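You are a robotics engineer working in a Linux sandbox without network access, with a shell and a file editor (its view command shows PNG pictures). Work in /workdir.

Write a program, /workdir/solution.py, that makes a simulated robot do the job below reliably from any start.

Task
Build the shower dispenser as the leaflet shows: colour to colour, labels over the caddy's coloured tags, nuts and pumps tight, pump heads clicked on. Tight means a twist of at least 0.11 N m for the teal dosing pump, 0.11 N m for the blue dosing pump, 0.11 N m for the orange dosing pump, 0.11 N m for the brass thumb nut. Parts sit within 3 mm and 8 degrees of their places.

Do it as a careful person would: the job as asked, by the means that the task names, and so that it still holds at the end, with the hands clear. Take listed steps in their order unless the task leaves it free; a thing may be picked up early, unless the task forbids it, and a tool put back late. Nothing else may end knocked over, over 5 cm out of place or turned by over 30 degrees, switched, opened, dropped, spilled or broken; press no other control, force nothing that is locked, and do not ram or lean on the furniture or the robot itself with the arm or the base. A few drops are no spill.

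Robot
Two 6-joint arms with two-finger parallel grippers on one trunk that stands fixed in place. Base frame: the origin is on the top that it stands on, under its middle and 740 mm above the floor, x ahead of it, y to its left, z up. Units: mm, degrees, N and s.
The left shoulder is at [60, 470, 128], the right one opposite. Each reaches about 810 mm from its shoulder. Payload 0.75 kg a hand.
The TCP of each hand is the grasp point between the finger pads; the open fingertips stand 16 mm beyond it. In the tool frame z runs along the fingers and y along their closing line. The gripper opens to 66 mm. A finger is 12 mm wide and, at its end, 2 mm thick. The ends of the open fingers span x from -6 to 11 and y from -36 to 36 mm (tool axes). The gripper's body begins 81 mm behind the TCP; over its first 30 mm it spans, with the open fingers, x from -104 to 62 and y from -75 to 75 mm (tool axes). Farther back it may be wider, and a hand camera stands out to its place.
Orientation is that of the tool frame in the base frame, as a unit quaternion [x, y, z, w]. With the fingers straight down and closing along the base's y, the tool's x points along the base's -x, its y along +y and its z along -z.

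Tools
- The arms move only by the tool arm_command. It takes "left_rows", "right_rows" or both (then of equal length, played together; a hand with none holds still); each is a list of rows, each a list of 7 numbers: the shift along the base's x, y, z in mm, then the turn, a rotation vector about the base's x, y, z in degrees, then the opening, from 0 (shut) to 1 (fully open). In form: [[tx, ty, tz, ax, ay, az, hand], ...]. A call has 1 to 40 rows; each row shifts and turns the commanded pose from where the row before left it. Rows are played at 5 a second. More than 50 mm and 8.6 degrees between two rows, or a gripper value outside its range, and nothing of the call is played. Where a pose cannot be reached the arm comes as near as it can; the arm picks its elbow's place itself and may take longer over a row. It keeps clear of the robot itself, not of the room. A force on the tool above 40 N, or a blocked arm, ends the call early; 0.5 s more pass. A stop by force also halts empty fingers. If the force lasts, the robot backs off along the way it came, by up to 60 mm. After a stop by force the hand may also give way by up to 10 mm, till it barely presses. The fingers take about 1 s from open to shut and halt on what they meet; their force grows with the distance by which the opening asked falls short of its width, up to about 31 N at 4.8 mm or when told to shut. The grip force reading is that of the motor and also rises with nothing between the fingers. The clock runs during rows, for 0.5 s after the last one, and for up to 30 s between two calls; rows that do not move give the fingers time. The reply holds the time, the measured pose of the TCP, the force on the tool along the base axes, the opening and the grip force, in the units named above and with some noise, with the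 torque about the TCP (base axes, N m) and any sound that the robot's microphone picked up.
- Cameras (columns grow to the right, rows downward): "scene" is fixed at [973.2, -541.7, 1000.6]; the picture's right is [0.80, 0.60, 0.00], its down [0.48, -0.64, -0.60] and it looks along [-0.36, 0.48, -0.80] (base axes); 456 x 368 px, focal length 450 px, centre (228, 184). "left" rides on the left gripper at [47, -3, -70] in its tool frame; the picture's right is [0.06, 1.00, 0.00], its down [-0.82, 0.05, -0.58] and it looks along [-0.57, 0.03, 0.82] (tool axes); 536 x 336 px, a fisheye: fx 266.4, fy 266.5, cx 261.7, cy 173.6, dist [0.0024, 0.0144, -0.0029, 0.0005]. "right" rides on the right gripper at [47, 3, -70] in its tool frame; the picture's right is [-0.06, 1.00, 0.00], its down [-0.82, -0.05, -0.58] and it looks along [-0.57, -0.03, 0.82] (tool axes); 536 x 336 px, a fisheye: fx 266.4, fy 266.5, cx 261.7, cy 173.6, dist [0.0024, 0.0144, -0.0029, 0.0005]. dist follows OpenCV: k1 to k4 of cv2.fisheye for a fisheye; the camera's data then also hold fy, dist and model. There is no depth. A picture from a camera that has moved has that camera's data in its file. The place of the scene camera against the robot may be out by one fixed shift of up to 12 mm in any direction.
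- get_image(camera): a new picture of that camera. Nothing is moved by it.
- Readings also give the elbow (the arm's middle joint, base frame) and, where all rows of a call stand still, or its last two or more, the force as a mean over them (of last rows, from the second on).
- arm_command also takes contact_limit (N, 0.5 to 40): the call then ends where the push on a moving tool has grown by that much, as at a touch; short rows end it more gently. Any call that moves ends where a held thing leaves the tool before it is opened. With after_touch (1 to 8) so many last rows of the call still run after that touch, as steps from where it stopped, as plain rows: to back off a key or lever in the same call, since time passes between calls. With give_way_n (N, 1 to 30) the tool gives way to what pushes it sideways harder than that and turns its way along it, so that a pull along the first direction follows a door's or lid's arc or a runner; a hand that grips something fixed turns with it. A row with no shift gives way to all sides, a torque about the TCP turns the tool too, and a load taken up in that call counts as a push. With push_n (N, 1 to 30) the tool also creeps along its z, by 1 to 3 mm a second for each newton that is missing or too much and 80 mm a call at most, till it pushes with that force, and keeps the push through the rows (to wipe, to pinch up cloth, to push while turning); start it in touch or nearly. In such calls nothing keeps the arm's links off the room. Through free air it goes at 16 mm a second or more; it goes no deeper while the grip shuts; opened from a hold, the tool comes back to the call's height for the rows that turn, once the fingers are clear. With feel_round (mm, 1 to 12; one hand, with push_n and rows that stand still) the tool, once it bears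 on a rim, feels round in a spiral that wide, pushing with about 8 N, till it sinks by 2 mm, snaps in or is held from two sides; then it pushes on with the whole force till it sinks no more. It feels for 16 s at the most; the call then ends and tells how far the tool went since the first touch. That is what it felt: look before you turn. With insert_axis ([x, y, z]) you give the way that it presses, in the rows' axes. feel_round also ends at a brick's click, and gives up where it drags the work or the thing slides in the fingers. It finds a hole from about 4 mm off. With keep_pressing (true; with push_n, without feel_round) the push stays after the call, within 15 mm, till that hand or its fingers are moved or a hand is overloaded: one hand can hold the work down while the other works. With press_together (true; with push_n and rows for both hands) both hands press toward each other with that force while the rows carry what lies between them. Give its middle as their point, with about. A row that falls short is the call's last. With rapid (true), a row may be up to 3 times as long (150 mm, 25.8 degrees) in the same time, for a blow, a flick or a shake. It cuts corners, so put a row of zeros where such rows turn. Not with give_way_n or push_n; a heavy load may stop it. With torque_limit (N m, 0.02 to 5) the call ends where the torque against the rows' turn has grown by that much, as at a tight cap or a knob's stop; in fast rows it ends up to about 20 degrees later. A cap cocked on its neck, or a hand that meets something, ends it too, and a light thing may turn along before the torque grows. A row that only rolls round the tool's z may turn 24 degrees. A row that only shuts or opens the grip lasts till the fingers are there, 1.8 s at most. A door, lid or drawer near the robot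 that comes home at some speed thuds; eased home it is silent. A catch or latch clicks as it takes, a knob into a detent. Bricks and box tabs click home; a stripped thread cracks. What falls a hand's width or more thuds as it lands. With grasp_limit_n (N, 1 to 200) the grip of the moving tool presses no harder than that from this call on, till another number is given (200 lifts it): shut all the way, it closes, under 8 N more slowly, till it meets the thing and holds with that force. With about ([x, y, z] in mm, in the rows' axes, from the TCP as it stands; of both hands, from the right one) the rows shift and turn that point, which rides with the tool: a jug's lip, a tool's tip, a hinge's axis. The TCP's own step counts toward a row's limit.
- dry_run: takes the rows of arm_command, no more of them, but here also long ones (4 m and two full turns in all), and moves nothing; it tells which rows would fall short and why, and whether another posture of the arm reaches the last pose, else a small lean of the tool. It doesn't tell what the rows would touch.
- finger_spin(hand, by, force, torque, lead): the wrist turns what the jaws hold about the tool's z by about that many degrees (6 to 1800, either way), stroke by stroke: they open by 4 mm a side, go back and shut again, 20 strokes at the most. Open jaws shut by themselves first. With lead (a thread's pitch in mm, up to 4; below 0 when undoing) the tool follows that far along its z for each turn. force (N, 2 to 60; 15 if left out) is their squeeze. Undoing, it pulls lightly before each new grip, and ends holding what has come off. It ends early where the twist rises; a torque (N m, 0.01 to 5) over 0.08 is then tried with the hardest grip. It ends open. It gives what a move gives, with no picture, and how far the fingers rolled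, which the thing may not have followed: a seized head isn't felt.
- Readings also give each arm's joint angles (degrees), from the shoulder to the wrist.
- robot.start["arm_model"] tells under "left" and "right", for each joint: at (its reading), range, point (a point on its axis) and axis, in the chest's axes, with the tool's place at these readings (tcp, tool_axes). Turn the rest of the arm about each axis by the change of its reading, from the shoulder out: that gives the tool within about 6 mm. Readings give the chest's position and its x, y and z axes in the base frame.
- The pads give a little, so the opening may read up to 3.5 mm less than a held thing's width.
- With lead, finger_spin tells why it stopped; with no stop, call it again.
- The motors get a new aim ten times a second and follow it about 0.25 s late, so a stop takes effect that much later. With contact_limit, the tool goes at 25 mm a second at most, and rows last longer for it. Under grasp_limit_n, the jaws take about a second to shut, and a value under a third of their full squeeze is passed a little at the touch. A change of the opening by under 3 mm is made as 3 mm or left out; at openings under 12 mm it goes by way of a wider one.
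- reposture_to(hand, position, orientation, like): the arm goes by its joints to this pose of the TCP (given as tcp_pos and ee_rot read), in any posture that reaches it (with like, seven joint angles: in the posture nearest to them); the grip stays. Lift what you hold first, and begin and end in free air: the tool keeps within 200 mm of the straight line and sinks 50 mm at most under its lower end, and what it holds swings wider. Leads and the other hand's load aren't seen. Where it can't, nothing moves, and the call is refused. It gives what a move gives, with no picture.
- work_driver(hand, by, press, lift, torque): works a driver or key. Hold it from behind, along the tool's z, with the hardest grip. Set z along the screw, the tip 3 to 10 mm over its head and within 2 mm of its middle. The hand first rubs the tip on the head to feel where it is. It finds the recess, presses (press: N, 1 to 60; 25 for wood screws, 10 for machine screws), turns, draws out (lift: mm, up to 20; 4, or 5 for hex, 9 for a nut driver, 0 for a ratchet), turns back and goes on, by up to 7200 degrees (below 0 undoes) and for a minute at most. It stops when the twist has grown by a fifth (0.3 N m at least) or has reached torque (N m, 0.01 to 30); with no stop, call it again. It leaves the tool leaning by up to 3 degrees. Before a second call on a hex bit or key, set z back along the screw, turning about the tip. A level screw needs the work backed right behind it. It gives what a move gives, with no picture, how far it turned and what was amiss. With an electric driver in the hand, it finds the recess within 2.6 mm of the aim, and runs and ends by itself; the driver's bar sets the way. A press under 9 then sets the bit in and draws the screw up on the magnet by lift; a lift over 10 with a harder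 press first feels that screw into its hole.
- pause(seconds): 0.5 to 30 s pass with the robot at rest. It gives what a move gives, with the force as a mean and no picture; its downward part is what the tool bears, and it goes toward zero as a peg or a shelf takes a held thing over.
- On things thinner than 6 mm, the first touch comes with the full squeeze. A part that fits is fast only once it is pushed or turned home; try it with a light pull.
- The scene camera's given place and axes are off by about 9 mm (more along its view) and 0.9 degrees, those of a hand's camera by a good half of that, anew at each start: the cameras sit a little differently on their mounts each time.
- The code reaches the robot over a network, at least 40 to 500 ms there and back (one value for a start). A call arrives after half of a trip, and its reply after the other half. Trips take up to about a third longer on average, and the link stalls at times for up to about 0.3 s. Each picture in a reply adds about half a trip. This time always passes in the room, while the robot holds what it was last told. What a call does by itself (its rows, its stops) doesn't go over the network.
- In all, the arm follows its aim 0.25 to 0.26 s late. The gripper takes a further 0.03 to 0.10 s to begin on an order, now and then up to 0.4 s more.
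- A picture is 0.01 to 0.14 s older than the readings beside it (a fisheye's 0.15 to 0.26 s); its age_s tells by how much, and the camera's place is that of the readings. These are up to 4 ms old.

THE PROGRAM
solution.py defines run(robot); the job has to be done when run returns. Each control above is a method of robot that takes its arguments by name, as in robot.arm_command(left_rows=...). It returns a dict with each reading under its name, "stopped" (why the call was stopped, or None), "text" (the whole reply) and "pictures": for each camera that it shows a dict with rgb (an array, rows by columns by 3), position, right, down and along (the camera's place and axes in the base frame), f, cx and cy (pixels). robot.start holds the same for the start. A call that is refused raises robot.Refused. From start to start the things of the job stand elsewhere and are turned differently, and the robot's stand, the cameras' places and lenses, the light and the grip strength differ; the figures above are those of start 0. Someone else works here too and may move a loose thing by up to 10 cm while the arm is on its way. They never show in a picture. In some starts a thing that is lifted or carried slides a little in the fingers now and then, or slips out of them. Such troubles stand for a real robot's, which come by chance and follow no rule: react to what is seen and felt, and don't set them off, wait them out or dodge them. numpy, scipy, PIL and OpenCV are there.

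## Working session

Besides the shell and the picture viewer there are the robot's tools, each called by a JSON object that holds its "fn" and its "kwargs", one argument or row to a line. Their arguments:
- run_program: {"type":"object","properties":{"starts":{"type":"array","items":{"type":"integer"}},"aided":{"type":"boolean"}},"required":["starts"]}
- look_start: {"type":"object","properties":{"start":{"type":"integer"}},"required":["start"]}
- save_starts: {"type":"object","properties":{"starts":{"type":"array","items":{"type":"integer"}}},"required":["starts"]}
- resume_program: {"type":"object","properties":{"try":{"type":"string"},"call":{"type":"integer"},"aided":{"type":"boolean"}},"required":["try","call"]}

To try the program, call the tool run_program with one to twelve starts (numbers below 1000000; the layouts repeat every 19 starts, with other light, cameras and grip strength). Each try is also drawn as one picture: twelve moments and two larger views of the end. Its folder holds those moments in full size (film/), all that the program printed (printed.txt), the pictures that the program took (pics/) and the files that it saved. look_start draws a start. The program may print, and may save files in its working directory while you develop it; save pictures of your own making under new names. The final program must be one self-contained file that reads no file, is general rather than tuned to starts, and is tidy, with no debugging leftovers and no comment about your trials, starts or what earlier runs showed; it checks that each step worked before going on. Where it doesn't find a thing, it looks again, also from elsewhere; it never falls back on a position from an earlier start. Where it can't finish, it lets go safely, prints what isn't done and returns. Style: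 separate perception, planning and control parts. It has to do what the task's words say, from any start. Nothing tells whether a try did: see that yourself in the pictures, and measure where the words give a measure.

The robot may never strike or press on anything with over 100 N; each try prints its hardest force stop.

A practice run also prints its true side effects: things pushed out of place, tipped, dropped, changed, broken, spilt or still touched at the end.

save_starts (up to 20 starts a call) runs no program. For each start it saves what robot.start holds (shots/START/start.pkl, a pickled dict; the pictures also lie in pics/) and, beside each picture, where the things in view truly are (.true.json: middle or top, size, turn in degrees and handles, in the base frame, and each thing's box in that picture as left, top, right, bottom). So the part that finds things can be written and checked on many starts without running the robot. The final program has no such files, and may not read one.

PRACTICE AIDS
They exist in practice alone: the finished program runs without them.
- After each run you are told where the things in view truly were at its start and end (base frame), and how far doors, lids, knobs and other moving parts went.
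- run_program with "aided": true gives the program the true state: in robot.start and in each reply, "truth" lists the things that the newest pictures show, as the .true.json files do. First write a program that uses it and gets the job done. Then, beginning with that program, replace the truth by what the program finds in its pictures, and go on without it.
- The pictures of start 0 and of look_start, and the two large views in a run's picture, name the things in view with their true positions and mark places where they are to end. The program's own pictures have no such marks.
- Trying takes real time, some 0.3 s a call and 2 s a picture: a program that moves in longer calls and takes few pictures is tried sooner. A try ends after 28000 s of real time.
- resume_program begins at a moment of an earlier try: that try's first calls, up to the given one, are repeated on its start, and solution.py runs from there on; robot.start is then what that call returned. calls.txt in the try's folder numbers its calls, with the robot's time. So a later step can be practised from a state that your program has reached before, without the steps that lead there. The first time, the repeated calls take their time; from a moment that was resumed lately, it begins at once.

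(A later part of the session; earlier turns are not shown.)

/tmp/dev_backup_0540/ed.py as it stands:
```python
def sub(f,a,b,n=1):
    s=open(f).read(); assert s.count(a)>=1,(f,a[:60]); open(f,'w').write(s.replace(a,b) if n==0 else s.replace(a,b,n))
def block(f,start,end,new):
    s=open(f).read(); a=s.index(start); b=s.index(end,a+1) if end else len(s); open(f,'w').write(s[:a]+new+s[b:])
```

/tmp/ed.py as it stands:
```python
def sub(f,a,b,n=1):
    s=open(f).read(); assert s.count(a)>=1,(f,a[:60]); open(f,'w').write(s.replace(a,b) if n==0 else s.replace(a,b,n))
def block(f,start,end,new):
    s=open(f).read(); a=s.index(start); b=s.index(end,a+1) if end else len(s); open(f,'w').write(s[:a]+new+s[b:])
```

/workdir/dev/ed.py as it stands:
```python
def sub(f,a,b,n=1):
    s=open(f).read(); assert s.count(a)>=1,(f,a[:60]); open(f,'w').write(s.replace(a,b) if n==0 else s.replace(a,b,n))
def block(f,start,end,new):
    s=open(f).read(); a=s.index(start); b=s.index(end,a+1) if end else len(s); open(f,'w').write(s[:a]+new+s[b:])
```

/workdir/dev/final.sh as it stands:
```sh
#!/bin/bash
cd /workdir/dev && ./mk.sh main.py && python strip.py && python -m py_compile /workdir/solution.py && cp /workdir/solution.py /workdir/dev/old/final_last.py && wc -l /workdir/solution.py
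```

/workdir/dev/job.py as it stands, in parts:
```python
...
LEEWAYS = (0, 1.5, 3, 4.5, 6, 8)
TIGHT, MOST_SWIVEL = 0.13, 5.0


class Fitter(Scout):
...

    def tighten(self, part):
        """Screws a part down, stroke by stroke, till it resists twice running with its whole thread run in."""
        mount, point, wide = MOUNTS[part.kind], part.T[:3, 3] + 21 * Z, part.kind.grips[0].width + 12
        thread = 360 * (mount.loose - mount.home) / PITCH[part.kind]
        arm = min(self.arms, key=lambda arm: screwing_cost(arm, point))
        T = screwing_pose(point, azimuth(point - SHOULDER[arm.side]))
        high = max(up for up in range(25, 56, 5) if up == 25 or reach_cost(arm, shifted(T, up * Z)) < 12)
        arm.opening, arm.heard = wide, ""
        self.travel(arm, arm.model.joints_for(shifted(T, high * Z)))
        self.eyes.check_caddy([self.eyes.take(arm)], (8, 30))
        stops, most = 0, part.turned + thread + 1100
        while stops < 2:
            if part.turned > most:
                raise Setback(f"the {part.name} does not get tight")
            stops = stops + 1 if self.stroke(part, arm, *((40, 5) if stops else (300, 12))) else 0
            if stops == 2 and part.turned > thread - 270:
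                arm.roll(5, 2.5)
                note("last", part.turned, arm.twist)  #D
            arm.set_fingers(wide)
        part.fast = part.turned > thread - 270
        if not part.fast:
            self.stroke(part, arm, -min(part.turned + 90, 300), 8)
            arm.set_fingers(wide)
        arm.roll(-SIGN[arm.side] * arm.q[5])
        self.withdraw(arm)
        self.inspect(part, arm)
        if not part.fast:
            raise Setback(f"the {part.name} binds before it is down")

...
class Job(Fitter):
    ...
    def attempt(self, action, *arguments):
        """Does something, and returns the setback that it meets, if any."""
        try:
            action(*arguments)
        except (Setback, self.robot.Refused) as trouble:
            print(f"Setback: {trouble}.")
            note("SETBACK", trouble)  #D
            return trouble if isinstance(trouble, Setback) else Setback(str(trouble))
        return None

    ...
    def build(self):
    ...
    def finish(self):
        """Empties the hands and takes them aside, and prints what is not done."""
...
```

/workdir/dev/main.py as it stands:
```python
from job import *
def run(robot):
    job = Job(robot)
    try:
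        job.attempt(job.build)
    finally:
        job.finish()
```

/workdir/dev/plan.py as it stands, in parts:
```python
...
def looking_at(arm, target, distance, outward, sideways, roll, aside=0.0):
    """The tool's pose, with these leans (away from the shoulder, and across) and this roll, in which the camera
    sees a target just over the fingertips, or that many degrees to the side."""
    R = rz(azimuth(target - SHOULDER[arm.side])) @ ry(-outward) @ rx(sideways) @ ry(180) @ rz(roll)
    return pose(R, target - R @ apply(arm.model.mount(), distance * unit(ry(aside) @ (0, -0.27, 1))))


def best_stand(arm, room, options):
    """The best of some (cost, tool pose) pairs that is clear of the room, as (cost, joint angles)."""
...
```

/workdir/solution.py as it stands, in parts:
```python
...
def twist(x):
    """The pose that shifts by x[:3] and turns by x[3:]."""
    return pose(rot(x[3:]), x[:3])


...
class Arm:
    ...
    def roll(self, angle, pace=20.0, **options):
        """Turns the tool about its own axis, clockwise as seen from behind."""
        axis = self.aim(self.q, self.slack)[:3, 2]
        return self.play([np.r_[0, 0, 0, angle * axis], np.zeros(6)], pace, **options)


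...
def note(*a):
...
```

View /workdir/runs/036_start411/film.png

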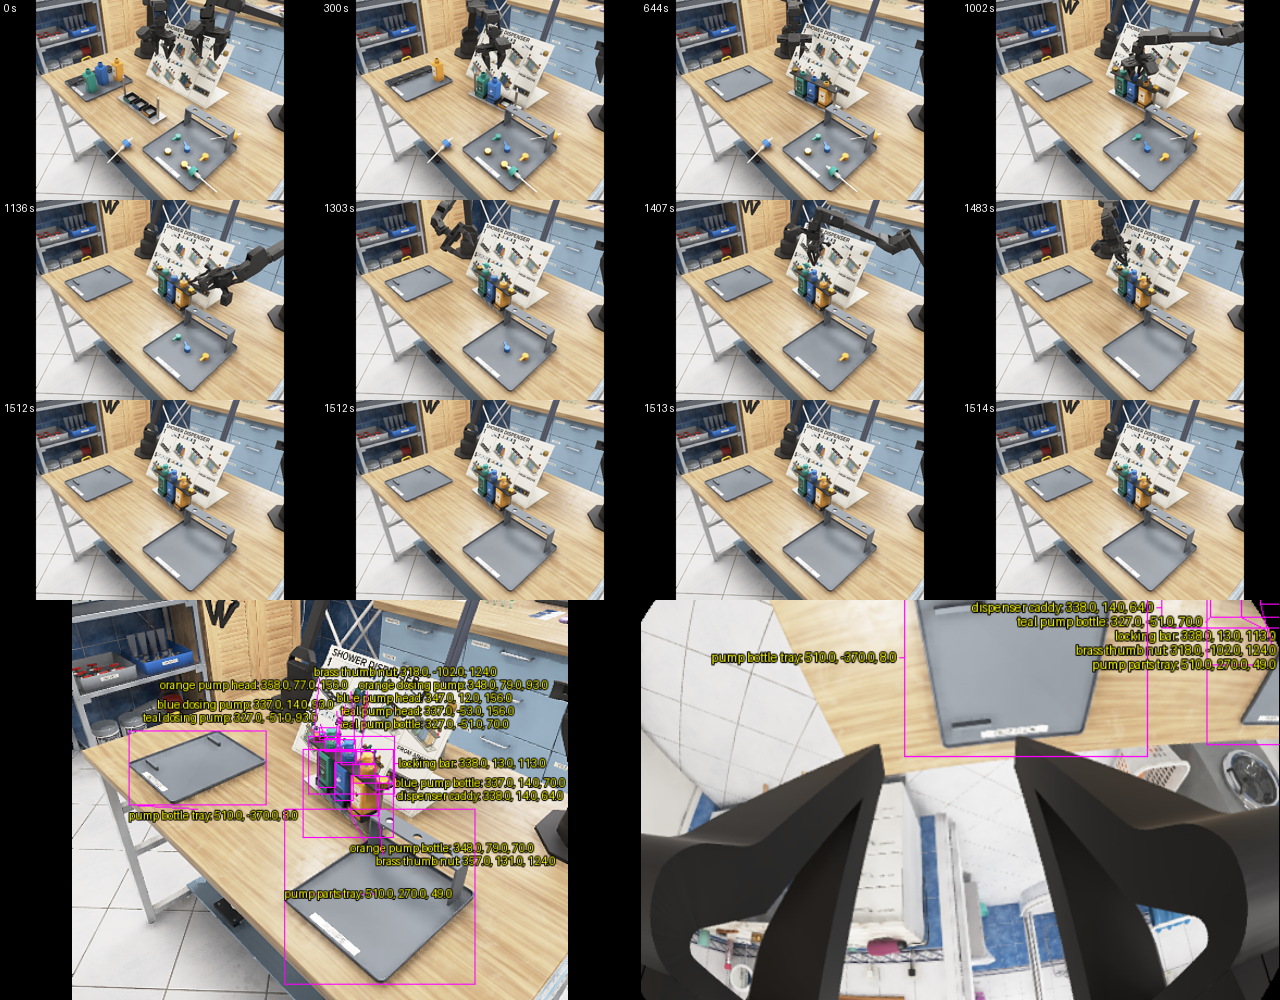

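```bash
cd /workdir/dev; ./final.sh; python names.py ../solution.py; sed -n 1,330p ../solution.py
```

```text
2706 /workdir/solution.py
unused half rectangle 237
unused arc rectangle 237
unused band loft 269
unused lo loft 269
unused hi loft 269
unused centre lathe 293
unused sides lathe 293
unused offset add 298
unused height across 467
unused width across 467
unused lowest across 467
unused cost across 467
unused aside across 467
unused leans across 467
unused height by_the_rim 474
unused width by_the_rim 474
unused radius by_the_rim 474
unused cost by_the_rim 474
unused without things 540
unused opening finger_spheres 600
unused x0 finger_spheres 600
unused x1 finger_spheres 600
unused y0 finger_spheres 600
unused y1 finger_spheres 600
unused radius finger_spheres 600
unused points sight 833
unused others best_views 990
unused points best_views 990
unused x read_tags 1251
unused colours read_tags 1251
unused weights read_tags 1251
unused views read_label 1271
unused views check_caddy 1313
unused whole check_caddy 1313
unused proof measure 1331
unused heading rises 1416
unused downs route 1440
unused place shortfall 1450
unused target viewpoint 1488
unused distance viewpoint 1488
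unused outward viewpoint 1488
unused sideways viewpoint 1488
unused roll viewpoint 1488
unused hover lookouts 1513
unused blindness lookouts 1513
unused heading lookouts 1513
unused extra access 1569
unused behind way_out 1582
unused arms holds 1627
unused spheres free_places 1654
unused key distinct 1662
unused arms plan_staging 1667
unused room both_ways 1681
unused T alike 1696
unused room footprint_gaps 1711
unused here caddy_places 1727
unused place hemmed_in 1751
unused cost hemmed_in 1751
unused pace paced 1814
unused marks paced 1814
unused target gauge 2160
unused turn gauge 2160
unused T pick 2242
unused globals ['run']
unused methods/attrs ['twist']
unknown self attrs set()
"""Builds the shower dispenser: bottles into the caddy, then the locking bar, its nuts, the pumps and their heads.

The file runs from models (geometry, kinematics, shapes) through perception, planning and control to the job itself.
Things are found by fitting their shapes to the edges in the pictures, and arms and cameras are calibrated on the same
fits. Each step is checked; one that meets a setback is tried again after a new look.
"""

import collections
import copy
import functools
import itertools
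import math
import time

import cv2
import numpy as np
from scipy.optimize import linear_sum_assignment
from scipy.spatial.transform import Rotation


class Setback(Exception):
    """A step did not go as planned; lost is the thing, if any, that has to be looked for anew."""

    def __init__(self, message, lost=None):
        super().__init__(message)
        self.lost = lost


# ======================================================================================
# Geometry (mm, degrees; a pose is a 4 x 4 matrix)
# ======================================================================================

X, Y, Z = np.eye(3)
NEVER = math.inf


def length(v):
    return float(np.linalg.norm(v))


def unit(v):
    return np.asarray(v, float) / max(length(v), 1e-12)


def wrap(angle, period=360.0):
    return (angle + period / 2) % period - period / 2


def azimuth(v):
    return math.degrees(math.atan2(v[1], v[0]))


def angle_between(a, b):
    return math.degrees(math.atan2(length(np.cross(a, b)), float(np.dot(a, b))))


def rot(vector):
    return cv2.Rodrigues(np.radians(np.asarray(vector, float)))[0]


def rotvec(R):
    return np.degrees(Rotation.from_matrix(R).as_rotvec())


def rx(a):
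    c, s = math.cos(math.radians(a)), math.sin(math.radians(a))
    return np.array([[1, 0, 0], [0, c, -s], [0, s, c]])


def ry(a):
    c, s = math.cos(math.radians(a)), math.sin(math.radians(a))
    return np.array([[c, 0, s], [0, 1, 0], [-s, 0, c]])


def rz(a):
    c, s = math.cos(math.radians(a)), math.sin(math.radians(a))
    return np.array([[c, -s, 0], [s, c, 0], [0, 0, 1]])


def pose(R=None, p=(0, 0, 0)):
    T = np.eye(4)
    if R is not None:
        T[:3, :3] = R
    T[:3, 3] = p
    return T


def inv(T):
    return pose(T[:3, :3].T, -T[:3, :3].T @ T[:3, 3])


def apply(T, points):
    return np.asarray(points, float) @ T[:3, :3].T + T[:3, 3]


def shifted(T, step):
    return pose(T[:3, :3], T[:3, 3] + step)


def levelled(T):
    """The upright pose on the table that is nearest to T."""
    return pose(rz(azimuth(T[:, 0])), (T[0, 3], T[1, 3], 0))


def upright(T):
    return abs(T[2, 2]) > 0.99


def twist(x):
    """The pose that shifts by x[:3] and turns by x[3:]."""
    return pose(rot(x[3:]), x[:3])


def untwist(T):
    return np.r_[T[:3, 3], rotvec(T[:3, :3])]


def step_between(A, B):
    """Shift and turn, along the base axes, that lead from pose A to pose B."""
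    return np.r_[B[:3, 3] - A[:3, 3], rotvec(B[:3, :3] @ A[:3, :3].T)]


def stepped(T, step):
    return pose(rot(step[3:]) @ T[:3, :3], T[:3, 3] + step[:3])


def grid(reach, step):
    """Symmetric values from -reach to reach, no more than step apart."""
    n = int(math.ceil(reach / step))
    return np.linspace(-reach, reach, 2 * n + 1)


def spread_about(frame, sigma):
    """Covariance of a twist, where the twists along and about the axes of a frame have these spreads."""
    R, p = frame[:3, :3], frame[:3, 3]
    root = np.block([[R, np.radians(np.cross(p, R.T)).T], [np.zeros((3, 3)), R]]) * sigma
    return root @ root.T


def precision(sigma):
    """Inverse covariance, from a covariance or from six spreads."""
    return np.linalg.inv(sigma) if np.ndim(sigma) == 2 else np.diag(1 / np.square(sigma))


# ======================================================================================
# Kinematics
# ======================================================================================

SIDES = ("left", "right")
SIGN = {"left": -1.0, "right": 1.0}
SHOULDER = {"left": np.array([60.0, 470.0, 128.0]), "right": np.array([60.0, -470.0, 128.0])}
UPPER_ARM = np.array([59.5, 0.0, 300.0])
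FOREARM, HAND = 300.0, 199.8
JOINT_LOW = np.array([-150.0, -90.0, 17.0, -125.0, -100.0, -173.0])
JOINT_HIGH = np.array([150.0, 69.0, 168.0, 125.0, 122.0, 173.0])
FULL_OPENING = 66.0


def chain(side, q):
    """Tool pose, joint axes and a point on each axis, for six joint angles."""
    s, shoulder = SIGN[side], SHOULDER[side]
    turret = rz(s * q[0])
    elbow = shoulder + turret @ ry(q[1]) @ UPPER_ARM
    forearm = turret @ ry(q[1] + q[2])
    wrist = elbow + FOREARM * forearm[:, 2]
    fork = forearm @ rz(s * q[3])
    R = fork @ ry(q[4]) @ rz(s * q[5])
    axes = np.array([s * Z, turret[:, 1], turret[:, 1], s * forearm[:, 2], fork[:, 1], s * R[:, 2]])
    return pose(R, wrist + HAND * R[:, 2]), axes, np.array([shoulder, shoulder, elbow, wrist, wrist, wrist])


def fk(side, q):
    return chain(side, q)[0]


def jacobian(side, q, point=(0, 0, 0)):
    """Shift of a point on the tool (mm) and turn of the tool (degrees) for each degree of each joint."""
    T, axes, points = chain(side, q)
    return np.vstack([np.radians(np.cross(axes, apply(T, point) - points)).T, axes.T])


def weight_torques(side, q):
    """Torque (N m) that the arm's own weight puts on each joint."""
    T, axes, points = chain(side, q)
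    masses = [(points[1:3].mean(0), 0.8, 2), (points[2:4].mean(0), 0.75, 3), (apply(T, (-10, 0, -120)), 0.9, 6)]
    torques = np.zeros(6)
    for centre, mass, joints in masses:
        lever = (centre - points[:joints]) / 1000
        torques[:joints] += 9.81 * mass * (lever[:, 0] * axes[:joints, 1] - lever[:, 1] * axes[:joints, 0])
    return torques


def ik(side, T):
    """Joint angles for a tool pose, or a stack of them, with the elbow up and the wrist bent back only where it
    has to be; not-a-number where it is out of reach."""
    s = SIGN[side]
    x, y, z = np.moveaxis(T[..., :3, 3] - HAND * T[..., :3, 2] - SHOULDER[side], -1, 0)
    upper, crank = length(UPPER_ARM), math.atan2(UPPER_ARM[0], UPPER_ARM[2])
    c = (x * x + y * y + z * z - upper ** 2 - FOREARM ** 2) / (2 * upper * FOREARM)
    bend = np.arccos(np.where(np.abs(c) > 1, np.nan, c))
    lean = np.arctan2(np.hypot(x, y), z) - np.arctan2(FOREARM * np.sin(bend), upper + FOREARM * c)
    heading, pitch = np.arctan2(y, x)[..., None], (lean + bend)[..., None]
    outward = np.cos(heading) * T[..., 0, :3] + np.sin(heading) * T[..., 1, :3]
    across = np.cos(heading) * T[..., 1, 2:3] - np.sin(heading) * T[..., 0, 2:3]
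    under = np.cos(pitch) * outward - np.sin(pitch) * T[..., 2, :3]
    along = np.sin(pitch) * outward + np.cos(pitch) * T[..., 2, :3]
    q = np.degrees(np.stack([s * heading[..., 0], lean - crank, bend + crank, s * np.arctan2(across[..., 0], under[..., 2]),
                             np.arccos(along[..., 2].clip(-1, 1)), s * np.arctan2(along[..., 1], -along[..., 0])], -1))
    return np.where(np.abs(q[..., 3:4]) > 152, q * (1, 1, 1, 1, -1, 1) - np.sign(q) * (0, 0, 0, 180, 0, 180), q)


def within_limits(q, margin=0.0):
    """Whether joint angles are within their ranges and the wrist is not straight."""
    return np.all((q > JOINT_LOW + margin) & (q < JOINT_HIGH - margin), axis=-1) & (np.abs(q[..., 4]) > 9 + margin)


def joints_near(side, T, q):
    """Joint angles that give the pose T, found from angles close to them."""
    q = np.array(q, float)
    scale = np.array([1, 1, 1, 4, 4, 4.0])
    for _ in range(4):
        J = jacobian(side, q) * scale[:, None]
        q += np.linalg.solve(J.T @ J + 0.003 * np.eye(6), J.T @ (step_between(fk(side, q), T) * scale))
    return q


# ======================================================================================
# Shapes of the things
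# ======================================================================================


def circle(radius, centre=(0, 0), sides=32):
    a = np.arange(sides) * 2 * np.pi / sides
    return np.c_[np.cos(a), np.sin(a)] * radius + centre


def rectangle(width, depth, corner=0.0, centre=(0, 0)):
    half = np.array([width, depth]) / 2 - corner
    arc = np.linspace(0, np.pi / 2, 5) if corner else [0.0]
    return np.array([half * sign + corner * np.array([math.cos(a + k * np.pi / 2), math.sin(a + k * np.pi / 2)])
                     for k, sign in enumerate([(1, 1), (-1, 1), (-1, -1), (1, -1)]) for a in arc]) + centre


def at_height(outline, z):
    return np.c_[outline, np.full(len(outline), z)]


class Shape:
    """A rigid thing: sample points on its edges, convex solids that hide what lies behind them, and rounded
    boxes (centre, half sizes, corner radius) to keep clear of."""

    def __init__(self, spacing):
        self.spacing = spacing
        self.solids, self.boxes, self.outlines, self.samples, self.paints = [], [], [], [], []

    def edge(self, a, b, first, second, paint, drawn=False):
        """An edge between two faces. It shows where it is an outline, or, if drawn, wherever the first face does."""
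        a, b = np.asarray(a, float), np.asarray(b, float)
        count = max(1, int(length(b - a) / self.spacing + 0.43))
        for s in (np.arange(count) + 0.5) / count:
            self.samples.append(np.r_[a + s * (b - a), unit(b - a), first, second, drawn])
            self.paints.append(paint)

    def ring(self, corners, face, paint, hole=False):
        """A closed edge drawn on a face, anticlockwise seen from outside; the paint is inside it, or round a hole."""
        for a, b in zip(corners, np.roll(corners, -1, 0)):
            self.edge(a, b, face, unit(np.cross(b - a, face)) * (-1 if hole else 1), paint, True)

    def loft(self, sections, paint, foot=True, top=True, corner=0.0, solid=True):
        """A convex body through (outline, height) sections. Without foot or top, that rim is left out."""
        rings = [at_height(outline, z) for outline, z in sections]
        n = len(rings[0])
        bands = [[unit(np.cross(lo[(i + 1) % n] - lo[i], hi[i] - lo[i])) for i in range(n)]
                 for lo, hi in zip(rings, rings[1:])]
        planes = [np.r_[-Z, -rings[0][0, 2]], np.r_[Z, rings[-1][0, 2]]]
        for band, lo in zip(bands, rings):
            planes += [np.r_[band[i], band[i] @ lo[i]] for i in range(0, n, 2 if n > 20 else 1)]
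        low, high = np.vstack(rings).min(0), np.vstack(rings).max(0)
        if solid:
            self.solids.append((np.array(planes), (low + high) / 2, length(high - low) / 2))
            self.boxes.append(np.r_[(low + high) / 2, (high - low) / 2, corner])
            self.outlines.append(np.vstack(rings))
        faces = [[-Z] * n] + bands + [[Z] * n]
        for k, i in itertools.product(range(len(rings)), range(n if paint else 0)):
            if (foot or k > 0) and (top or k < len(rings) - 1):
                self.edge(rings[k][i], rings[k][(i + 1) % n], faces[k][i], faces[k + 1][i], paint)
            if k:
                self.edge(rings[k - 1][i], rings[k][i], faces[k][i - 1], faces[k][i], paint)

    def prism(self, outline, z0, z1, paint, **options):
        self.loft([(outline, z0), (outline, z1)], paint, **options)

    def lathe(self, profile, paint, centre=(0, 0), **options):
        widest = max(r for r, _ in profile)
        sides = 32 if widest > 6 else 16
        self.loft([(circle(r, centre, sides), z) for r, z in profile], paint, corner=widest, **options)

    def add(self, other, offset):
        self.samples += [row + np.r_[offset, np.zeros(10)] for row in other.samples]
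        self.paints += list(other.paints)
        self.solids += [(np.c_[planes[:, :3], planes[:, 3] + planes[:, :3] @ offset], centre + offset, radius)
                        for planes, centre, radius in other.solids]

    def done(self):
        samples = np.array(self.samples).reshape(-1, 13)
        self.points, self.tangents, self.first, self.second = (samples[:, k:k + 3] for k in (0, 3, 6, 9))
        self.drawn, self.paints, self.boxes = samples[:, 12] > 0, np.array(self.paints), np.array(self.boxes)
        self.middle = (self.points.min(0) + self.points.max(0)) / 2
        self.radius = np.linalg.norm(self.points - self.middle, axis=1).max()
        return self

    def holds(self, point, margin):
        return np.all(np.abs(point - self.boxes[:, :3]) < self.boxes[:, 3:6] + margin, axis=1).any()

    def hides(self, eye, points, shrink=0.4):
        """Which of the points cannot be seen from the eye (both in this shape's frame)."""
        hidden = np.zeros(len(points), bool)
        rays = points - eye
        squares = (rays ** 2).sum(1)
        for planes, centre, radius in self.solids:
            along = np.clip(rays @ (centre - eye) / squares, 0, 1)
            near = np.flatnonzero(((eye + along[:, None] * rays - centre) ** 2).sum(1) < radius ** 2)
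            if len(near):
                rate = rays[near] @ planes[:, :3].T
                cut = (planes[:, 3] - shrink - planes[:, :3] @ eye) / np.where(np.abs(rate) < 1e-9, 1e-9, rate)
                hidden[near] |= np.where(rate < 0, cut, 0).max(1) < np.where(rate >= 0, cut, 1).min(1).clip(max=1)
        return hidden


# The caddy's frame has x along its length and the tags towards -y; labels and nozzles also face their part's -y.
```

```bash
cd /workdir/dev; sed -n 330,385p ../solution.py; cat camera.py calib.py; grep -n "twist" ../solution.py | grep -v "untwist\|def twist\|twist(" ; awk 'length>130' ../solution.py | wc -l; awk '{ if (length>m) m=length } END {print m}' ../solution.py; cat strip.py
```

```text
# The caddy's frame has x along its length and the tags towards -y; labels and nozzles also face their part's -y.

COLOURS = ("teal", "blue", "orange")
SOCKETS, STUDS = (-66.7, 0.0, 66.7), (-118.9, 118.9)
SOCKET_WIDTH, SOCKET_FLOOR, SOCKET_TOP = 55.2, 8.0, 27.3
BAR_SEAT, BAR_TOP, STUD_TOP, NECK_TOP = 110.0, 116.0, 128.0, 130.0
TUBE_LENGTH, STEM_TOP, TRAY_FLOOR = 86.2, 38.4, 4.0
TAG, LABEL = np.array([0, -SOCKET_WIDTH / 2, 17.5]), np.array([0, -24, 55.0])


def caddy_shape(_):
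    s, wall = Shape(5), 3.0
    s.prism(rectangle(265.8, 78.6), 0, SOCKET_FLOOR, "grey", foot=False)
    for x in SOCKETS:
        for sign in (-1, 1):
            out = sign * (SOCKET_WIDTH - wall) / 2
            s.prism(rectangle(SOCKET_WIDTH, wall, 0, (x, out)), SOCKET_FLOOR, SOCKET_TOP, None)
            s.prism(rectangle(wall, SOCKET_WIDTH, 0, (x + out, 0)), SOCKET_FLOOR, SOCKET_TOP, None)
        for size, sign in ((SOCKET_WIDTH, 1), (SOCKET_WIDTH - 2 * wall, -1)):
            corners = rectangle(size, size, 0, (x, 0))
            for a, b in zip(corners, np.roll(corners, -1, 0)):
                face = sign * unit(np.cross(np.r_[b - a, 0], Z))
                s.edge(np.r_[a, SOCKET_TOP], np.r_[b, SOCKET_TOP], Z, face, "dark")
                s.edge(np.r_[a, SOCKET_FLOOR], np.r_[b, SOCKET_FLOOR], face, -Z, "dark")
    for x in STUDS:
        s.lathe([(5.55, SOCKET_FLOOR), (5.55, BAR_SEAT)], "metal", (x, 0), foot=False)
        s.lathe([(2.3, BAR_SEAT), (2.3, STUD_TOP)], "metal", (x, 0), foot=False)
    return s.done()


def bottle_shape(paint):
    s = Shape(4)
    s.loft([(rectangle(44.2, 44.2, 6.7), 0), (rectangle(48, 48, 8.6), 1.9), (rectangle(48, 48, 8.6), 96),
            (rectangle(42.4, 42.4, 8.6), 100)], paint, corner=8.6)
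    s.lathe([(12, 100), (12, 122)], paint, foot=False)
    s.ring(at_height(circle(8.5), 122), Z, "dark")
    return s.done()


def bar_shape(paint):
    s = Shape(5)
    s.prism(rectangle(263.5, 44), 0, 6, None)
    s.ring(at_height(rectangle(263.5, 44), 6), Z, paint)
    for x in SOCKETS:
        s.ring(at_height(circle(13.8, (x, 0), 24), 6), Z, paint, hole=True)
    for x in STUDS:
        s.ring(at_height(circle(4, (x, 0), 12), 6), Z, paint, hole=True)
    return s.done()


def nut_shape(paint):
    s = Shape(2.5)
    s.lathe([(11.4, 0), (12.8, 1.4), (12.8, 14.5), (11.3, 16)], paint)
    return s.done()


from room import *
# ======================================================================================
# Perception: pictures, and fitting shapes to their edges
# ======================================================================================

HUES = {"teal": unit((-0.93, -0.21)), "blue": unit((-0.6, 0.47)), "orange": unit((0.25, -1.0)), "brass": unit((0.25, -1.0))}
OPPONENTS = {"teal": (-1, 0.8, 0.2), "blue": (-0.8, -0.2, 1), "orange": (0.6, 0.4, -1)}


def paintness(paint, rgb):
    """A measure, nearly free of exposure, that is higher on this paint than on what usually surrounds it."""
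    red, green, blue = (np.log(rgb[..., k] + 12) for k in range(3))
    if paint in HUES:
        (u, v), a, b = HUES[paint].tolist(), red - green, blue - green
        return np.maximum(a * u + b * v - np.abs(a * v - b * u), 0)
    if paint == "white":
        return np.minimum(np.minimum(red, green), blue)
    if paint in ("dark", "metal"):
        return -np.maximum(np.maximum(red, green), blue)
    return 1.5 * (blue - red)


def sample(image, pixels):
    """Bilinear samples of an image at an array of pixels (rows x columns x 2)."""
    pixels = np.asarray(pixels, np.float32)
    return cv2.remap(image, pixels[..., 0], pixels[..., 1], cv2.INTER_LINEAR, borderMode=cv2.BORDER_REPLICATE)


class View:
    """One picture, its lens, the place of its camera, and the placed shape of what its hand carried."""

    def __init__(self, picture):
        self.rgb = np.asarray(picture["rgb"], np.float32)
        self.height, self.width = self.rgb.shape[:2]
        self.focal = np.array([picture["f"], picture.get("fy", picture["f"])], float)
        self.centre = np.array([picture["cx"], picture["cy"]], float) - 0.5
        self.dist = np.asarray(picture["dist"], float) if picture.get("model") == "fisheye" else None
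        axes = np.array([picture["right"], picture["down"], picture["along"]], float).T
        self.given = self.camera = pose(Rotation.from_matrix(axes).as_matrix(), picture["position"])
        self.doubt, self.carried = (0.4, 0.15), []
        self.usable = np.ones((self.height, self.width), bool)

    def bend(self, angle):
        k, a = self.dist.tolist(), angle ** 2
        return angle * (1 + a * (k[0] + a * (k[1] + a * (k[2] + a * k[3]))))

    def project(self, points):
        """Pixels of points given in the camera's frame."""
        flat, depth = points[..., :2], points[..., 2:]
        if self.dist is None:
            scaled = flat / np.maximum(depth, 1e-3)
        else:
            off = np.sqrt(flat[..., :1] ** 2 + flat[..., 1:] ** 2 + 1e-12)
            scaled = flat * (self.bend(np.arctan2(off, depth)) / off)
        return scaled * self.focal.astype(points.dtype) + self.centre.astype(points.dtype)

    def pixels_of(self, points):
        return self.project(apply(inv(self.camera), points))

    def blank(self, bodies):
        """Leaves out the lens's dark corners, and convex bodies given by their corners in the camera's frame."""
        mask = cv2.circle(np.zeros((self.height, self.width), np.uint8), tuple(self.centre.astype(int)), 298, 1, -1)
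        for corners in bodies:
            points = np.linspace(corners, np.roll(corners, len(corners) // 2, 0), 5).reshape(-1, 3)
            cv2.fillConvexPoly(mask, cv2.convexHull(np.round(self.project(points)).astype(np.int32)), 0)
        self.usable = cv2.erode(mask, np.ones((7, 7), np.uint8)) > 0

    def unblanked(self):
        view = copy.copy(self)
        view.usable = np.ones_like(self.usable)
        return view

    def sees(self, pixels):
        u, v = np.round(pixels[..., 0]).astype(int), np.round(pixels[..., 1]).astype(int)
        inside = (u >= 2) & (v >= 2) & (u < self.width - 2) & (v < self.height - 2)
        return inside & self.usable[v.clip(0, self.height - 1), u.clip(0, self.width - 1)]

    @functools.lru_cache(30)
    def painted(self, paint):
        return paintness(paint, cv2.GaussianBlur(self.rgb, (0, 0), 0.7)).astype(np.float32)

    @functools.lru_cache(40)
    def slopes(self, paint, blur):
        """Per pixel, the direction in which the paint fades (shorter where faint), and whether the pixel counts."""
        level = cv2.GaussianBlur(self.painted(paint), (0, 0), blur)
        across, down = cv2.Sobel(level, cv2.CV_32F, 1, 0, scale=-0.125), cv2.Sobel(level, cv2.CV_32F, 0, 1, scale=-0.125)
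        counts = np.pad(self.usable[2:-2, 2:-2], 2).astype(np.float32)
        scale = counts / np.sqrt(across ** 2 + down ** 2 + (0.05 / blur) ** 2)
        return cv2.merge([across * scale, down * scale, counts])


def visible_edges(view, shape, T, others=(), in_picture=True):
    """Index, pixel and outward pixel normal of the edge samples that show with the shape at T (camera frame).
    The others are (shape, pose) pairs, also in the camera's frame, that may stand in the way."""
    eye = inv(T)[:3, 3]
    to_eye = eye - shape.points
    first, second = (shape.first * to_eye).sum(1) > 0, (shape.second * to_eye).sum(1) > 0
    index = np.flatnonzero(np.where(shape.drawn, first, first != second))
    if in_picture:
        index = index[view.sees(view.project(apply(T, shape.points[index])))]
    index = index[~shape.hides(eye, shape.points[index])]
    for other, place in others:
        back = inv(place)
        index = index[~other.hides(back[:3, 3], apply(back @ T, shape.points[index]))]
    points = shape.points[index]
    pixels = view.project(apply(T, points))
    along = view.project(apply(T, points + 0.1 * shape.tangents[index])) - pixels
    normals = np.c_[along[:, 1], -along[:, 0]] / np.maximum(np.linalg.norm(along, axis=1, keepdims=True), 1e-9)
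    out = shape.second[index] + shape.first[index] * ~shape.drawn[index, None]
    outward = view.project(apply(T, points + 0.1 * out)) - pixels
    return index, pixels, normals * np.where((outward * normals).sum(1) < 0, -1, 1)[:, None]


def match_shifts(view, shape, T, shifts, step, others=(), most=90):
    """For the shape at T moved by each shift (camera frame): the summed agreement of its outline with the picture,
    and the number of samples that count."""
    index, _, normals = visible_edges(view, shape, T, others, in_picture=False)
    chosen = np.linspace(0, len(index) - 1, min(most, len(index))).astype(int)
    wanted = 0.5 * step * view.focal[0] / length(apply(T, shape.middle))
    blur = min((1.0, 1.5, 2.2, 3.3, 5.0, 7.5), key=lambda b: abs(math.log(b / wanted)))
    total, count = np.zeros(len(shifts)), np.zeros(len(shifts))
    for paint in set(shape.paints[index[chosen]]):
        part = chosen[shape.paints[index[chosen]] == paint]
        points = apply(T, shape.points[index[part]]).astype(np.float32) + shifts.astype(np.float32)[:, None]
        found = sample(view.slopes(paint, blur), view.project(points))
        agreement = found[..., 0] * normals[part, 0] + found[..., 1] * normals[part, 1]
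        across = found[..., 0] * normals[part, 1] - found[..., 1] * normals[part, 0]
        total += (agreement ** 2 - across ** 2 if paint == "metal" else agreement * np.abs(agreement)).sum(1)
        count += found[..., 2].sum(1)
    return total / max(len(chosen), 1), count / max(len(chosen), 1)


def edge_offsets(view, pixels, normals, paints, spread):
    """How far along each normal the picture shows the edge (pixels), and how far that is to be believed (0 to 1)."""
    steps = grid(math.ceil(2.5 * spread + 3), 0.5)
    line = pixels[:, None] + steps[:, None] * normals[:, None]
    sideways = normals[:, None, ::-1] * (1, -1)
    colour = sum(sample(view.rgb, line + k * sideways) for k in (-1, 0, 1)) / 3
    light = (colour / 255) ** 1.4
    rise = np.linalg.norm(light[:, 4:-2] - light[:, 2:-4], axis=2)
    clear = np.linalg.norm(np.log((colour[:, 6:] + 25) / (colour[:, :-6] + 25)), axis=2)
    for paint in set(paints) - {"metal"}:
        part = paints == paint
        level = paintness(paint, colour[part])
        clear[part] = np.minimum(clear[part], 2 * (level[:, :-6] - level[:, 6:]))
        if paint in HUES:
            level = colour[part] @ OPPONENTS[paint] if paint in OPPONENTS else level
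            rise[part] = np.maximum(level[:, 2:-4] - level[:, 4:-2], 0)
    before, here, after = rise[:, :-2], rise[:, 1:-1], rise[:, 2:]
    peak = (here > before) & (here >= after)
    places = steps[4:-4] + 0.25 * np.clip((before - after) / np.minimum(before - 2 * here + after, -1e-9), -2, 2)
    odds = peak * np.clip((clear[:, 1:-1] - 0.04) / 0.25, 0, 1.5) * np.exp(-0.5 * (places / spread) ** 2)
    odds *= np.sqrt(here / np.maximum(cv2.dilate(here, np.ones((1, 9))), 1e-9))
    rows, best = np.arange(len(odds)), odds.argmax(1)
    return places[rows, best], odds[rows, best] / (odds.sum(1) + 0.1)


class Sighting:
    """What one picture tells of a shape's pose in the camera's frame: a quadratic in a twist of the pose T."""

    def __init__(self, view, T, information, pull, quality, count):
        self.view, self.T, self.information, self.pull = view, T, information, pull
        self.quality, self.count = quality, count

    def equations(self, shift, turn):
        """Rows A and values b with A @ twist = b at unit noise, where the camera's place is doubtful by so much."""
        eye = inv(self.T)[:3, 3]
        swing = np.vstack([np.radians(np.cross(eye, np.eye(3))).T, np.eye(3)]) * turn
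        doubt = np.diag([shift ** 2] * 3 + [0] * 3) + swing @ swing.T
        soften = np.linalg.inv(np.eye(6) + self.information @ doubt)
        values, vectors = np.linalg.eigh(soften @ self.information)
        root = np.sqrt(np.maximum(values, 1e-9))
        return root[:, None] * vectors.T, vectors.T @ soften @ self.pull / root


def sight(view, shape, guess, sigma, spread=4.0, others=(), start=None):
    """Fits a shape to the edges of one picture. The pose (camera frame) is believed to lie within sigma, a twist in
    the shape's own frame, of the guess; the search begins at start, up to spread pixels off."""
    T = guess if start is None else start
    prior, swell = np.pad(precision(sigma), (0, 1)), 0.0
    prior[6, 6] = 1 / 0.3 ** 2
    for width in np.r_[np.geomspace(spread, 0.9, 3 + int(3 * math.log(spread))), 0.8, 0.8]:
        index, pixels, normals = visible_edges(view, shape, T, others)
        if len(index) < 8:
            return None
        offsets, belief = edge_offsets(view, pixels + swell * normals, normals, shape.paints[index], width)
        points = shape.points[index]
        moved = [view.project(apply(T @ twist(0.01 * e), points)) for e in np.eye(6)]
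        A = np.array([((m - pixels) * normals).sum(1) / 0.01 for m in moved] + [np.ones(len(index))]).T
        weights = belief / (0.4 * width) ** 2 / max(1.0, belief.sum() / 30)
        H, g = A.T @ (A * weights[:, None]), A.T @ (weights * offsets)
        x = np.linalg.solve(H + prior, g - prior @ np.r_[untwist(inv(guess) @ T), swell])
        last, last_swell, T, swell = T, swell, T @ twist(x[:6]), swell + x[6]
    share = H[:6, 6] / (H[6, 6] + prior[6, 6])
    quality = np.mean(np.minimum(belief / 0.7, 1) * (np.abs(offsets - A @ x) < 0.9))
    seen = Sighting(view, last, H[:6, :6] - np.outer(share, H[6, :6]),
                    g[:6] - share * (g[6] - prior[6, 6] * last_swell), quality, len(index))
    seen.fitted = T
    return seen
from camera import *
# ======================================================================================
# Perception: where hands, cameras and things truly are
# ======================================================================================


class ArmModel:
    """Turns joint readings into true poses. Its errors are the joints' offsets, their flex under weight, a twist of
    the shoulder, the lengths of the two long links, and a twist of the camera on its mount."""

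    SIGMA = np.r_[1.5, 1.5, 2, 3, 3, 5,  1e-3, 0.03, 0.15, 0.3, 0.3, 0.4,  4, 4, 2, 0.2, 0.2, 1e-3,  1, 1,
                  4, 4, 7, 0.4, 0.4, 0.4]

    def __init__(self, side, mount):
        self.side, self.given_mount = side, mount
        self.errors = np.zeros(len(self.SIGMA))

    def tool(self, q, errors=None, weight=None):
        e = self.errors if errors is None else errors
        weight = weight_torques(self.side, q) if weight is None else weight
        T, _, points = chain(self.side, q + e[:6] + e[6:12] * weight)
        T = shifted(T, e[18] * unit(points[2] - points[1]) + e[19] * unit(points[3] - points[2]) - points[0])
        return shifted(twist(e[12:18]) @ T, points[0])

    def mount(self, errors=None):
        return self.given_mount @ twist((self.errors if errors is None else errors)[20:])

    def camera(self, view, errors=None):
        return self.tool(view.joints, errors, view.weight) @ self.mount(errors)

    def rough_joints(self, T):
        """Joint readings for a tool pose, or a stack of them, leaving out the smaller errors."""
        shoulder = pose(p=SHOULDER[self.side])
        return ik(self.side, shoulder @ inv(shoulder @ twist(self.errors[12:18])) @ T) - self.errors[:6]

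    def joints_for(self, T):
        """Joint readings at which the tool truly has the pose T; None if it is out of reach."""
        q = self.rough_joints(T)
        for _ in range(2 if within_limits(q) else 0):
            q += np.linalg.solve(jacobian(self.side, q), step_between(self.tool(q), T))
        return q if within_limits(q) else None


class SceneModel:
    """The fixed camera; its errors are a twist of its given place."""

    SIGMA = np.array([10, 10, 15, 0.8, 0.8, 0.8])

    def __init__(self):
        self.errors = np.zeros(6)

    def camera(self, view, errors=None):
        return view.given @ twist(self.errors if errors is None else errors)


def small_twists(poses):
    turns = poses[:, [2, 0, 1], [1, 2, 0]] - poses[:, [1, 2, 0], [2, 0, 1]]
    return np.c_[poses[:, :3, 3], np.degrees(turns / 2)]


def calibrate(models, groups):
    """Sets the models' errors so that all sightings agree, and returns the things' poses. A group is (guess, sigma,
    sightings) of one thing that stood still; without a guess, the sightings are of the fingers."""
    sizes = [len(m.errors) for m in models] + [6] * len(groups)
    spans = [slice(end - size, end) for size, end in zip(sizes, np.cumsum(sizes))]
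    sigma = np.concatenate([m.SIGMA for m in models] + [s for _, s, _ in groups])
    x = np.concatenate([m.errors for m in models] + [np.zeros(6 * len(groups))])
    links = [(s, guess, spans[models.index(s.view.model)], span, s.equations(0.25, 0.08))
             for (guess, _, seen), span in zip(groups, spans[len(models):]) for s in seen]
    for tolerance in (1000, 100, 30, 10, 5, 4, 4):
        H, g, eyes = np.diag(1 / sigma ** 2), x / sigma ** 2, {}
        for s, guess, own, thing, (A, b) in links:
            model, key = s.view.model, (id(s.view), guess is None)
            if key not in eyes:
                nudged = x[own] + 0.01 * np.eye(len(x[own]) + 1, len(x[own]), -1)
                eyes[key] = np.array([inv(model.mount(e) if guess is None else model.camera(s.view, e)) for e in nudged])
            seen = eyes[key] if guess is None else eyes[key] @ guess @ twist(x[thing])
            r = A @ untwist(inv(s.T) @ seen[0]) - b
            J = np.zeros((6, len(x)))
            J[:, own] = A @ small_twists(inv(seen[0]) @ seen[1:]).T / 0.01
            J[:, thing] = 0 if guess is None else A
            s.misfit = length(r)
            weight = 1 / (1 + r @ r / tolerance ** 2)
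            H, g = H + weight * J.T @ J, g + weight * J.T @ r
        x -= np.linalg.solve(H, g)
    for model, span in zip(models, spans):
        model.errors = x[span]
    return [None if guess is None else guess @ twist(x[span]) for (guess, _, _), span in zip(groups, spans[len(models):])]


def fuse(guess, sigma, sightings):
    """The pose of a thing, believed to lie within sigma of the guess, from sightings by cameras of known place."""
    T, prior = guess, precision(sigma)
    equations = [s.equations(*s.view.doubt) for s in sightings]
    for tolerance in (100, 10, 4, 4):
        H, g = prior.copy(), prior @ untwist(inv(guess) @ T)
        for s, (A, b) in zip(sightings, equations):
            r = A @ untwist(inv(s.view.camera @ s.T) @ T) - b
            s.misfit = length(r)
            weight = 1 / (1 + r @ r / tolerance ** 2)
            H, g = H + weight * A.T @ A, g + weight * A.T @ r
        T = T @ twist(-np.linalg.solve(H, g))
    return T
134:    """Covariance of a twist, where the twists along and about the axes of a frame have these spreads."""
816:    """What one picture tells of a shape's pose in the camera's frame: a quadratic in a twist of the pose T."""
823:        """Rows A and values b with A @ twist = b at unit noise, where the camera's place is doubtful by so much."""
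834:    """Fits a shape to the edges of one picture. The pose (camera frame) is believed to lie within sigma, a twist in
865:    """Turns joint readings into true poses. Its errors are the joints' offsets, their flex under weight, a twist of
866:    the shoulder, the lengths of the two long links, and a twist of the camera on its mount."""
902:    """The fixed camera; its errors are a twist of its given place."""
913:def small_twists(poses):
937:            J[:, own] = A @ small_twists(inv(seen[0]) @ seen[1:]).T / 0.01
1050:    """How far a resting thing's pose may be from a guess, as a twist in its own frame."""
1787:        self.twist = -T[:3, 2] @ reply[f"{side}_wrist_torque"]
2
136
import re
out=[]; guard=None
for l in open('/workdir/solution.py').read().split('\n'):
    if l.rstrip().endswith('#D'): continue
    ind=len(l)-len(l.lstrip())
    if guard is not None and ind>guard: l=l[4:]
    else: guard=None
    if l.rstrip().endswith('#R'): guard=ind; continue
    out.append(l)
open('/workdir/solution.py','w').write(open('/workdir/dev/head.txt').read()+'\n'.join(out))
```

```bash
cd /workdir/runs; grep -ho "heard: [a-z ,]*" 0[23]*/log.txt | sort | uniq -c; python - <<'E'
import glob,re,numpy as np
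N=[];P=[];F=[]
for f in sorted(glob.glob('03*/log.txt')):
    for l in open(f):
        m=re.match(r'#\d+ last (\S+) (\S+)',l)
        if m: (N if float(m[1])>1400 else P).append((float(m[1]),float(m[2])))
        m=re.match(r'#\d+ stroke .* (\S+) False (\S+) ',l)
        if m: F.append(float(m[2]))
for A in (N,P):
    A=np.array(A); print(len(A),np.percentile(A,[0,2,5,25,50,75,95,100],axis=0).T.round(2))
print(np.percentile(F,[0,5,50,95,100]))
E
```

```text
     88 heard: snap 
60 [[2.16795e+03 2.17115e+03 2.17168e+03 2.17786e+03 2.18130e+03 2.18748e+03
  2.19653e+03 2.21839e+03]
 [1.50000e-01 2.10000e-01 2.30000e-01 2.90000e-01 3.60000e-01 3.90000e-01
  4.20000e-01 4.80000e-01]]
74 [[7.1774e+02 7.1823e+02 7.2046e+02 7.2357e+02 7.2679e+02 7.3170e+02
  7.4898e+02 8.0489e+02]
 [1.0000e-01 1.8000e-01 2.1000e-01 2.7000e-01 3.6000e-01 5.2000e-01
  6.3000e-01 7.6000e-01]]
[0.02 0.05 0.09 0.12 0.16]
```

```bash
cd /workdir/runs; grep -B2 -E "last [0-9.]+ 0\.(1[0-9]|2[0-2])" 03*/log.txt | cut -c1-150
```

```text
030_start10/log.txt-#403 stroke z 117.29 [-0.8 1.0] 0.67 2 76.30 True -0.15 25.10 
030_start10/log.txt-#411 stroke z 116.19 [-4.3 1.1] 0.72 3 7.98 True -0.28 24.90 
030_start10/log.txt:#412 last 2181.26 0.22
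--
030_start15/log.txt-#484 stroke z 120.01 [-6.8 1.4] 0.44 1 130.58 True -0.23 30.40 
030_start15/log.txt-#490 stroke z 117.27 [0.2 0.0] 0.61 1 4.82 True -0.26 30.40 
030_start15/log.txt:#491 last 735.03 0.19
--
031_start386/log.txt-#334 stroke z 116.62 [-0.1 -0.2] 0.66 0 80.98 True -0.14 24.80 
031_start386/log.txt-#339 stroke z 117.24 [0.1 -0.4] 0.68 0 2.77 True -0.25 24.80 
031_start386/log.txt:#340 last 2181.14 0.15
--
031_start389/log.txt-#431 stroke z 116.69 [-1.5 -0.2] 0.67 3 80.73 True -0.33 24.60 
031_start389/log.txt-#438 stroke z 116.75 [-0.0 -0.4] 0.73 1 3.03 True -0.32 25.40 
031_start389/log.txt:#439 last 2181.89 0.21
--
032_start380/log.txt-#568 stroke z 118.04 [-0.0 -0.4] 0.59 2 119.57 True -0.28 30.80 
032_start380/log.txt-#573 stroke z 117.49 [-0.3 0.1] 0.67 0 7.18 True -0.29 30.40 
032_start380/log.txt:#574 last 726.55 0.10
--
032_start380/log.txt-#647 stroke z 117.92 [-0.5 0.9] 0.59 4 123.09 True -0.11 30.90 
032_start380/log.txt-#652 stroke z 117.93 [-0.4 -0.2] 0.66 0 4.83 True -0.26 30.90 
032_start380/log.txt:#653 last 727.88 0.22
--
032_start381/log.txt-#490 stroke z 118.26 [-0.3 -0.2] 0.59 5 133.04 True -0.30 30.20 
032_start381/log.txt-#498 stroke z 116.61 [1.1 0.7] 0.57 3 5.16 True -0.10 30.40 
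032_start381/log.txt:#499 last 737.18 0.17
--
032_start383/log.txt-#624 stroke z 118.06 [-0.2 0.1] 0.61 5 118.06 True -0.26 30.10 
032_start383/log.txt-#630 stroke z 117.38 [-0.8 -0.2] 0.65 1 6.07 True -0.28 30.10 
032_start383/log.txt:#631 last 723.69 0.22
--
033_start386/log.txt-#615 stroke z 117.88 [-0.6 1.0] 0.62 5 133.06 True -0.04 30.40 
033_start386/log.txt-#621 stroke z 116.60 [-0.3 0.6] 0.63 1 4.57 True -0.25 30.40 
033_start386/log.txt:#622 last 736.62 0.21
--
036_start406/log.txt-#516 stroke z 118.05 [-0.5 -0.8] 0.64 3 130.95 True -0.08 30.00 
036_start406/log.txt-#522 stroke z 117.47 [0.5 0.4] 0.64 1 3.83 True -0.22 30.30 
036_start406/log.txt:#523 last 734.07 0.21
```

```bash
cd /workdir/dev; cat > e1.py <<'E'
from ed import *
sub('job.py','''                arm.roll(5, 2.5)
                note("last", part.turned, arm.twist)  #D
''','''                self.snug(part, arm)
''')
sub('job.py','''    def tighten(self, part):''','''    def snug(self, part, arm):
        """The wrist springs back after a stop, so it is turned on by small steps till it holds a firm twist."""
        for step in (5, 2, 2, 2):
            arm.roll(step, 2.5)
            note("last", part.turned, arm.twist)  #D
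            if arm.twist > TIGHT + WRIST_FRICTION:
                break
        print(f"The {part.name} is screwed down; the wrist reads {arm.twist:.2f} N m.")

    def tighten(self, part):''')
sub('job.py','''TIGHT, MOST_SWIVEL = 0.13, 5.0
''','''# The twist (N m) that a screw has to resist, and the most that the wrist's own friction adds to its reading.
TIGHT, WRIST_FRICTION = 0.13, 0.15
MOST_SWIVEL = 5.0
''')
E
python e1.py; ./final.sh; awk 'length>130' ../solution.py
```

```text
2716 /workdir/solution.py
        """Calibrates arms and cameras on pictures of the caddy, which stands on the table; tells whether enough of them served."""
    return best_stand(arm, room, [(abs(more) + farther / 3, looking_at(arm, target, distance + farther, outward + more, sideways, roll))
```

```bash
cd /workdir/dev; cat > e1.py <<'E'
from ed import *
sub('eyes.py','''"""Calibrates arms and cameras on pictures of the caddy, which stands on the table; tells whether enough of them served."""''',
 '''"""Calibrates arms and cameras on pictures of the caddy on the table; tells whether enough of them served."""''')
sub('plan.py','''    return best_stand(arm, room, [(abs(more) + farther / 3, looking_at(arm, target, distance + farther, outward + more, sideways, roll))
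                                  for more in (0, 8, 16, 24, 34, 45, -10, -20) for farther in (0, 40, 90)])[1]
''','''    options = [(abs(more) + farther / 3, looking_at(arm, target, distance + farther, outward + more, sideways, roll))
               for more in (0, 8, 16, 24, 34, 45, -10, -20) for farther in (0, 40, 90)]
    return best_stand(arm, room, options)[1]
''')
sub('job.py','except (Setback, self.robot.Refused) as trouble:','except (Setback, self.robot.Refused, ValueError) as trouble:')
open('main.py','w').write('''from job import *
def run(robot):
    job = Job(robot)
    try:
        job.build()
    except Exception as trouble:
        print(f"Giving up: {trouble}.")
    job.finish()
''')
E
python e1.py; ./final.sh; python names.py ../solution.py | grep -v "^unused [a-zA-Z_0-9]* [a-z_]* [0-9]*$"; grep -nE "note\(|tru\(|checkpoint|#D|#R|open\(|pickle|truth" ../solution.py; tail -45 ../solution.py
```

```text
2718 /workdir/solution.py
unused globals ['run']
unused methods/attrs []
unknown self attrs set()
        while waiting:
            thing = waiting.popleft()
            trouble = self.attempt(self.work_on, thing, action)
            if trouble is None:
                continue
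            for troubled in {thing, trouble.lost or thing}:
                troubled.setbacks += 1
            thing.needs_regrasp |= thing.setbacks == 2 and thing.kind is not BAR
            self.attempt(self.recover, trouble.lost)
            if thing.setbacks >= self.TRIES:
                failure = trouble
            elif self.holder(thing) or thing.seat is not None:
                waiting.appendleft(thing)
            else:
                waiting.append(thing)
        if failure:
            raise failure

    def build(self):
        world = self.world
        self.persist(lambda _: self.survey(), [world.caddy])
        self.persist(self.read_label, world.bottles)
        self.persist(lambda _: self.place_caddy(), [world.caddy])
        self.persist(lambda _: self.read_tags(), [world.caddy])
        for parts in (world.bottles, [world.bar], world.nuts, world.pumps, world.heads):
            self.persist(self.fit, [part for part in parts if not part.done])

    def finish(self):
        """Empties the hands and takes them aside, and prints what is not done."""
        self.attempt(self.free_hands)
        for arm in self.arms:
            if arm.load:
                self.attempt(self.put_down, arm)
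            self.attempt(self.park, arm)
        left = [part.name for part in self.world.parts if not part.done]
        print(f"Not done: {', '.join(left)}." if left else "The dispenser is built.")


def run(robot):
    job = Job(robot)
    try:
        job.build()
    except Exception as trouble:
        print(f"Giving up: {trouble}.")
    job.finish()
```

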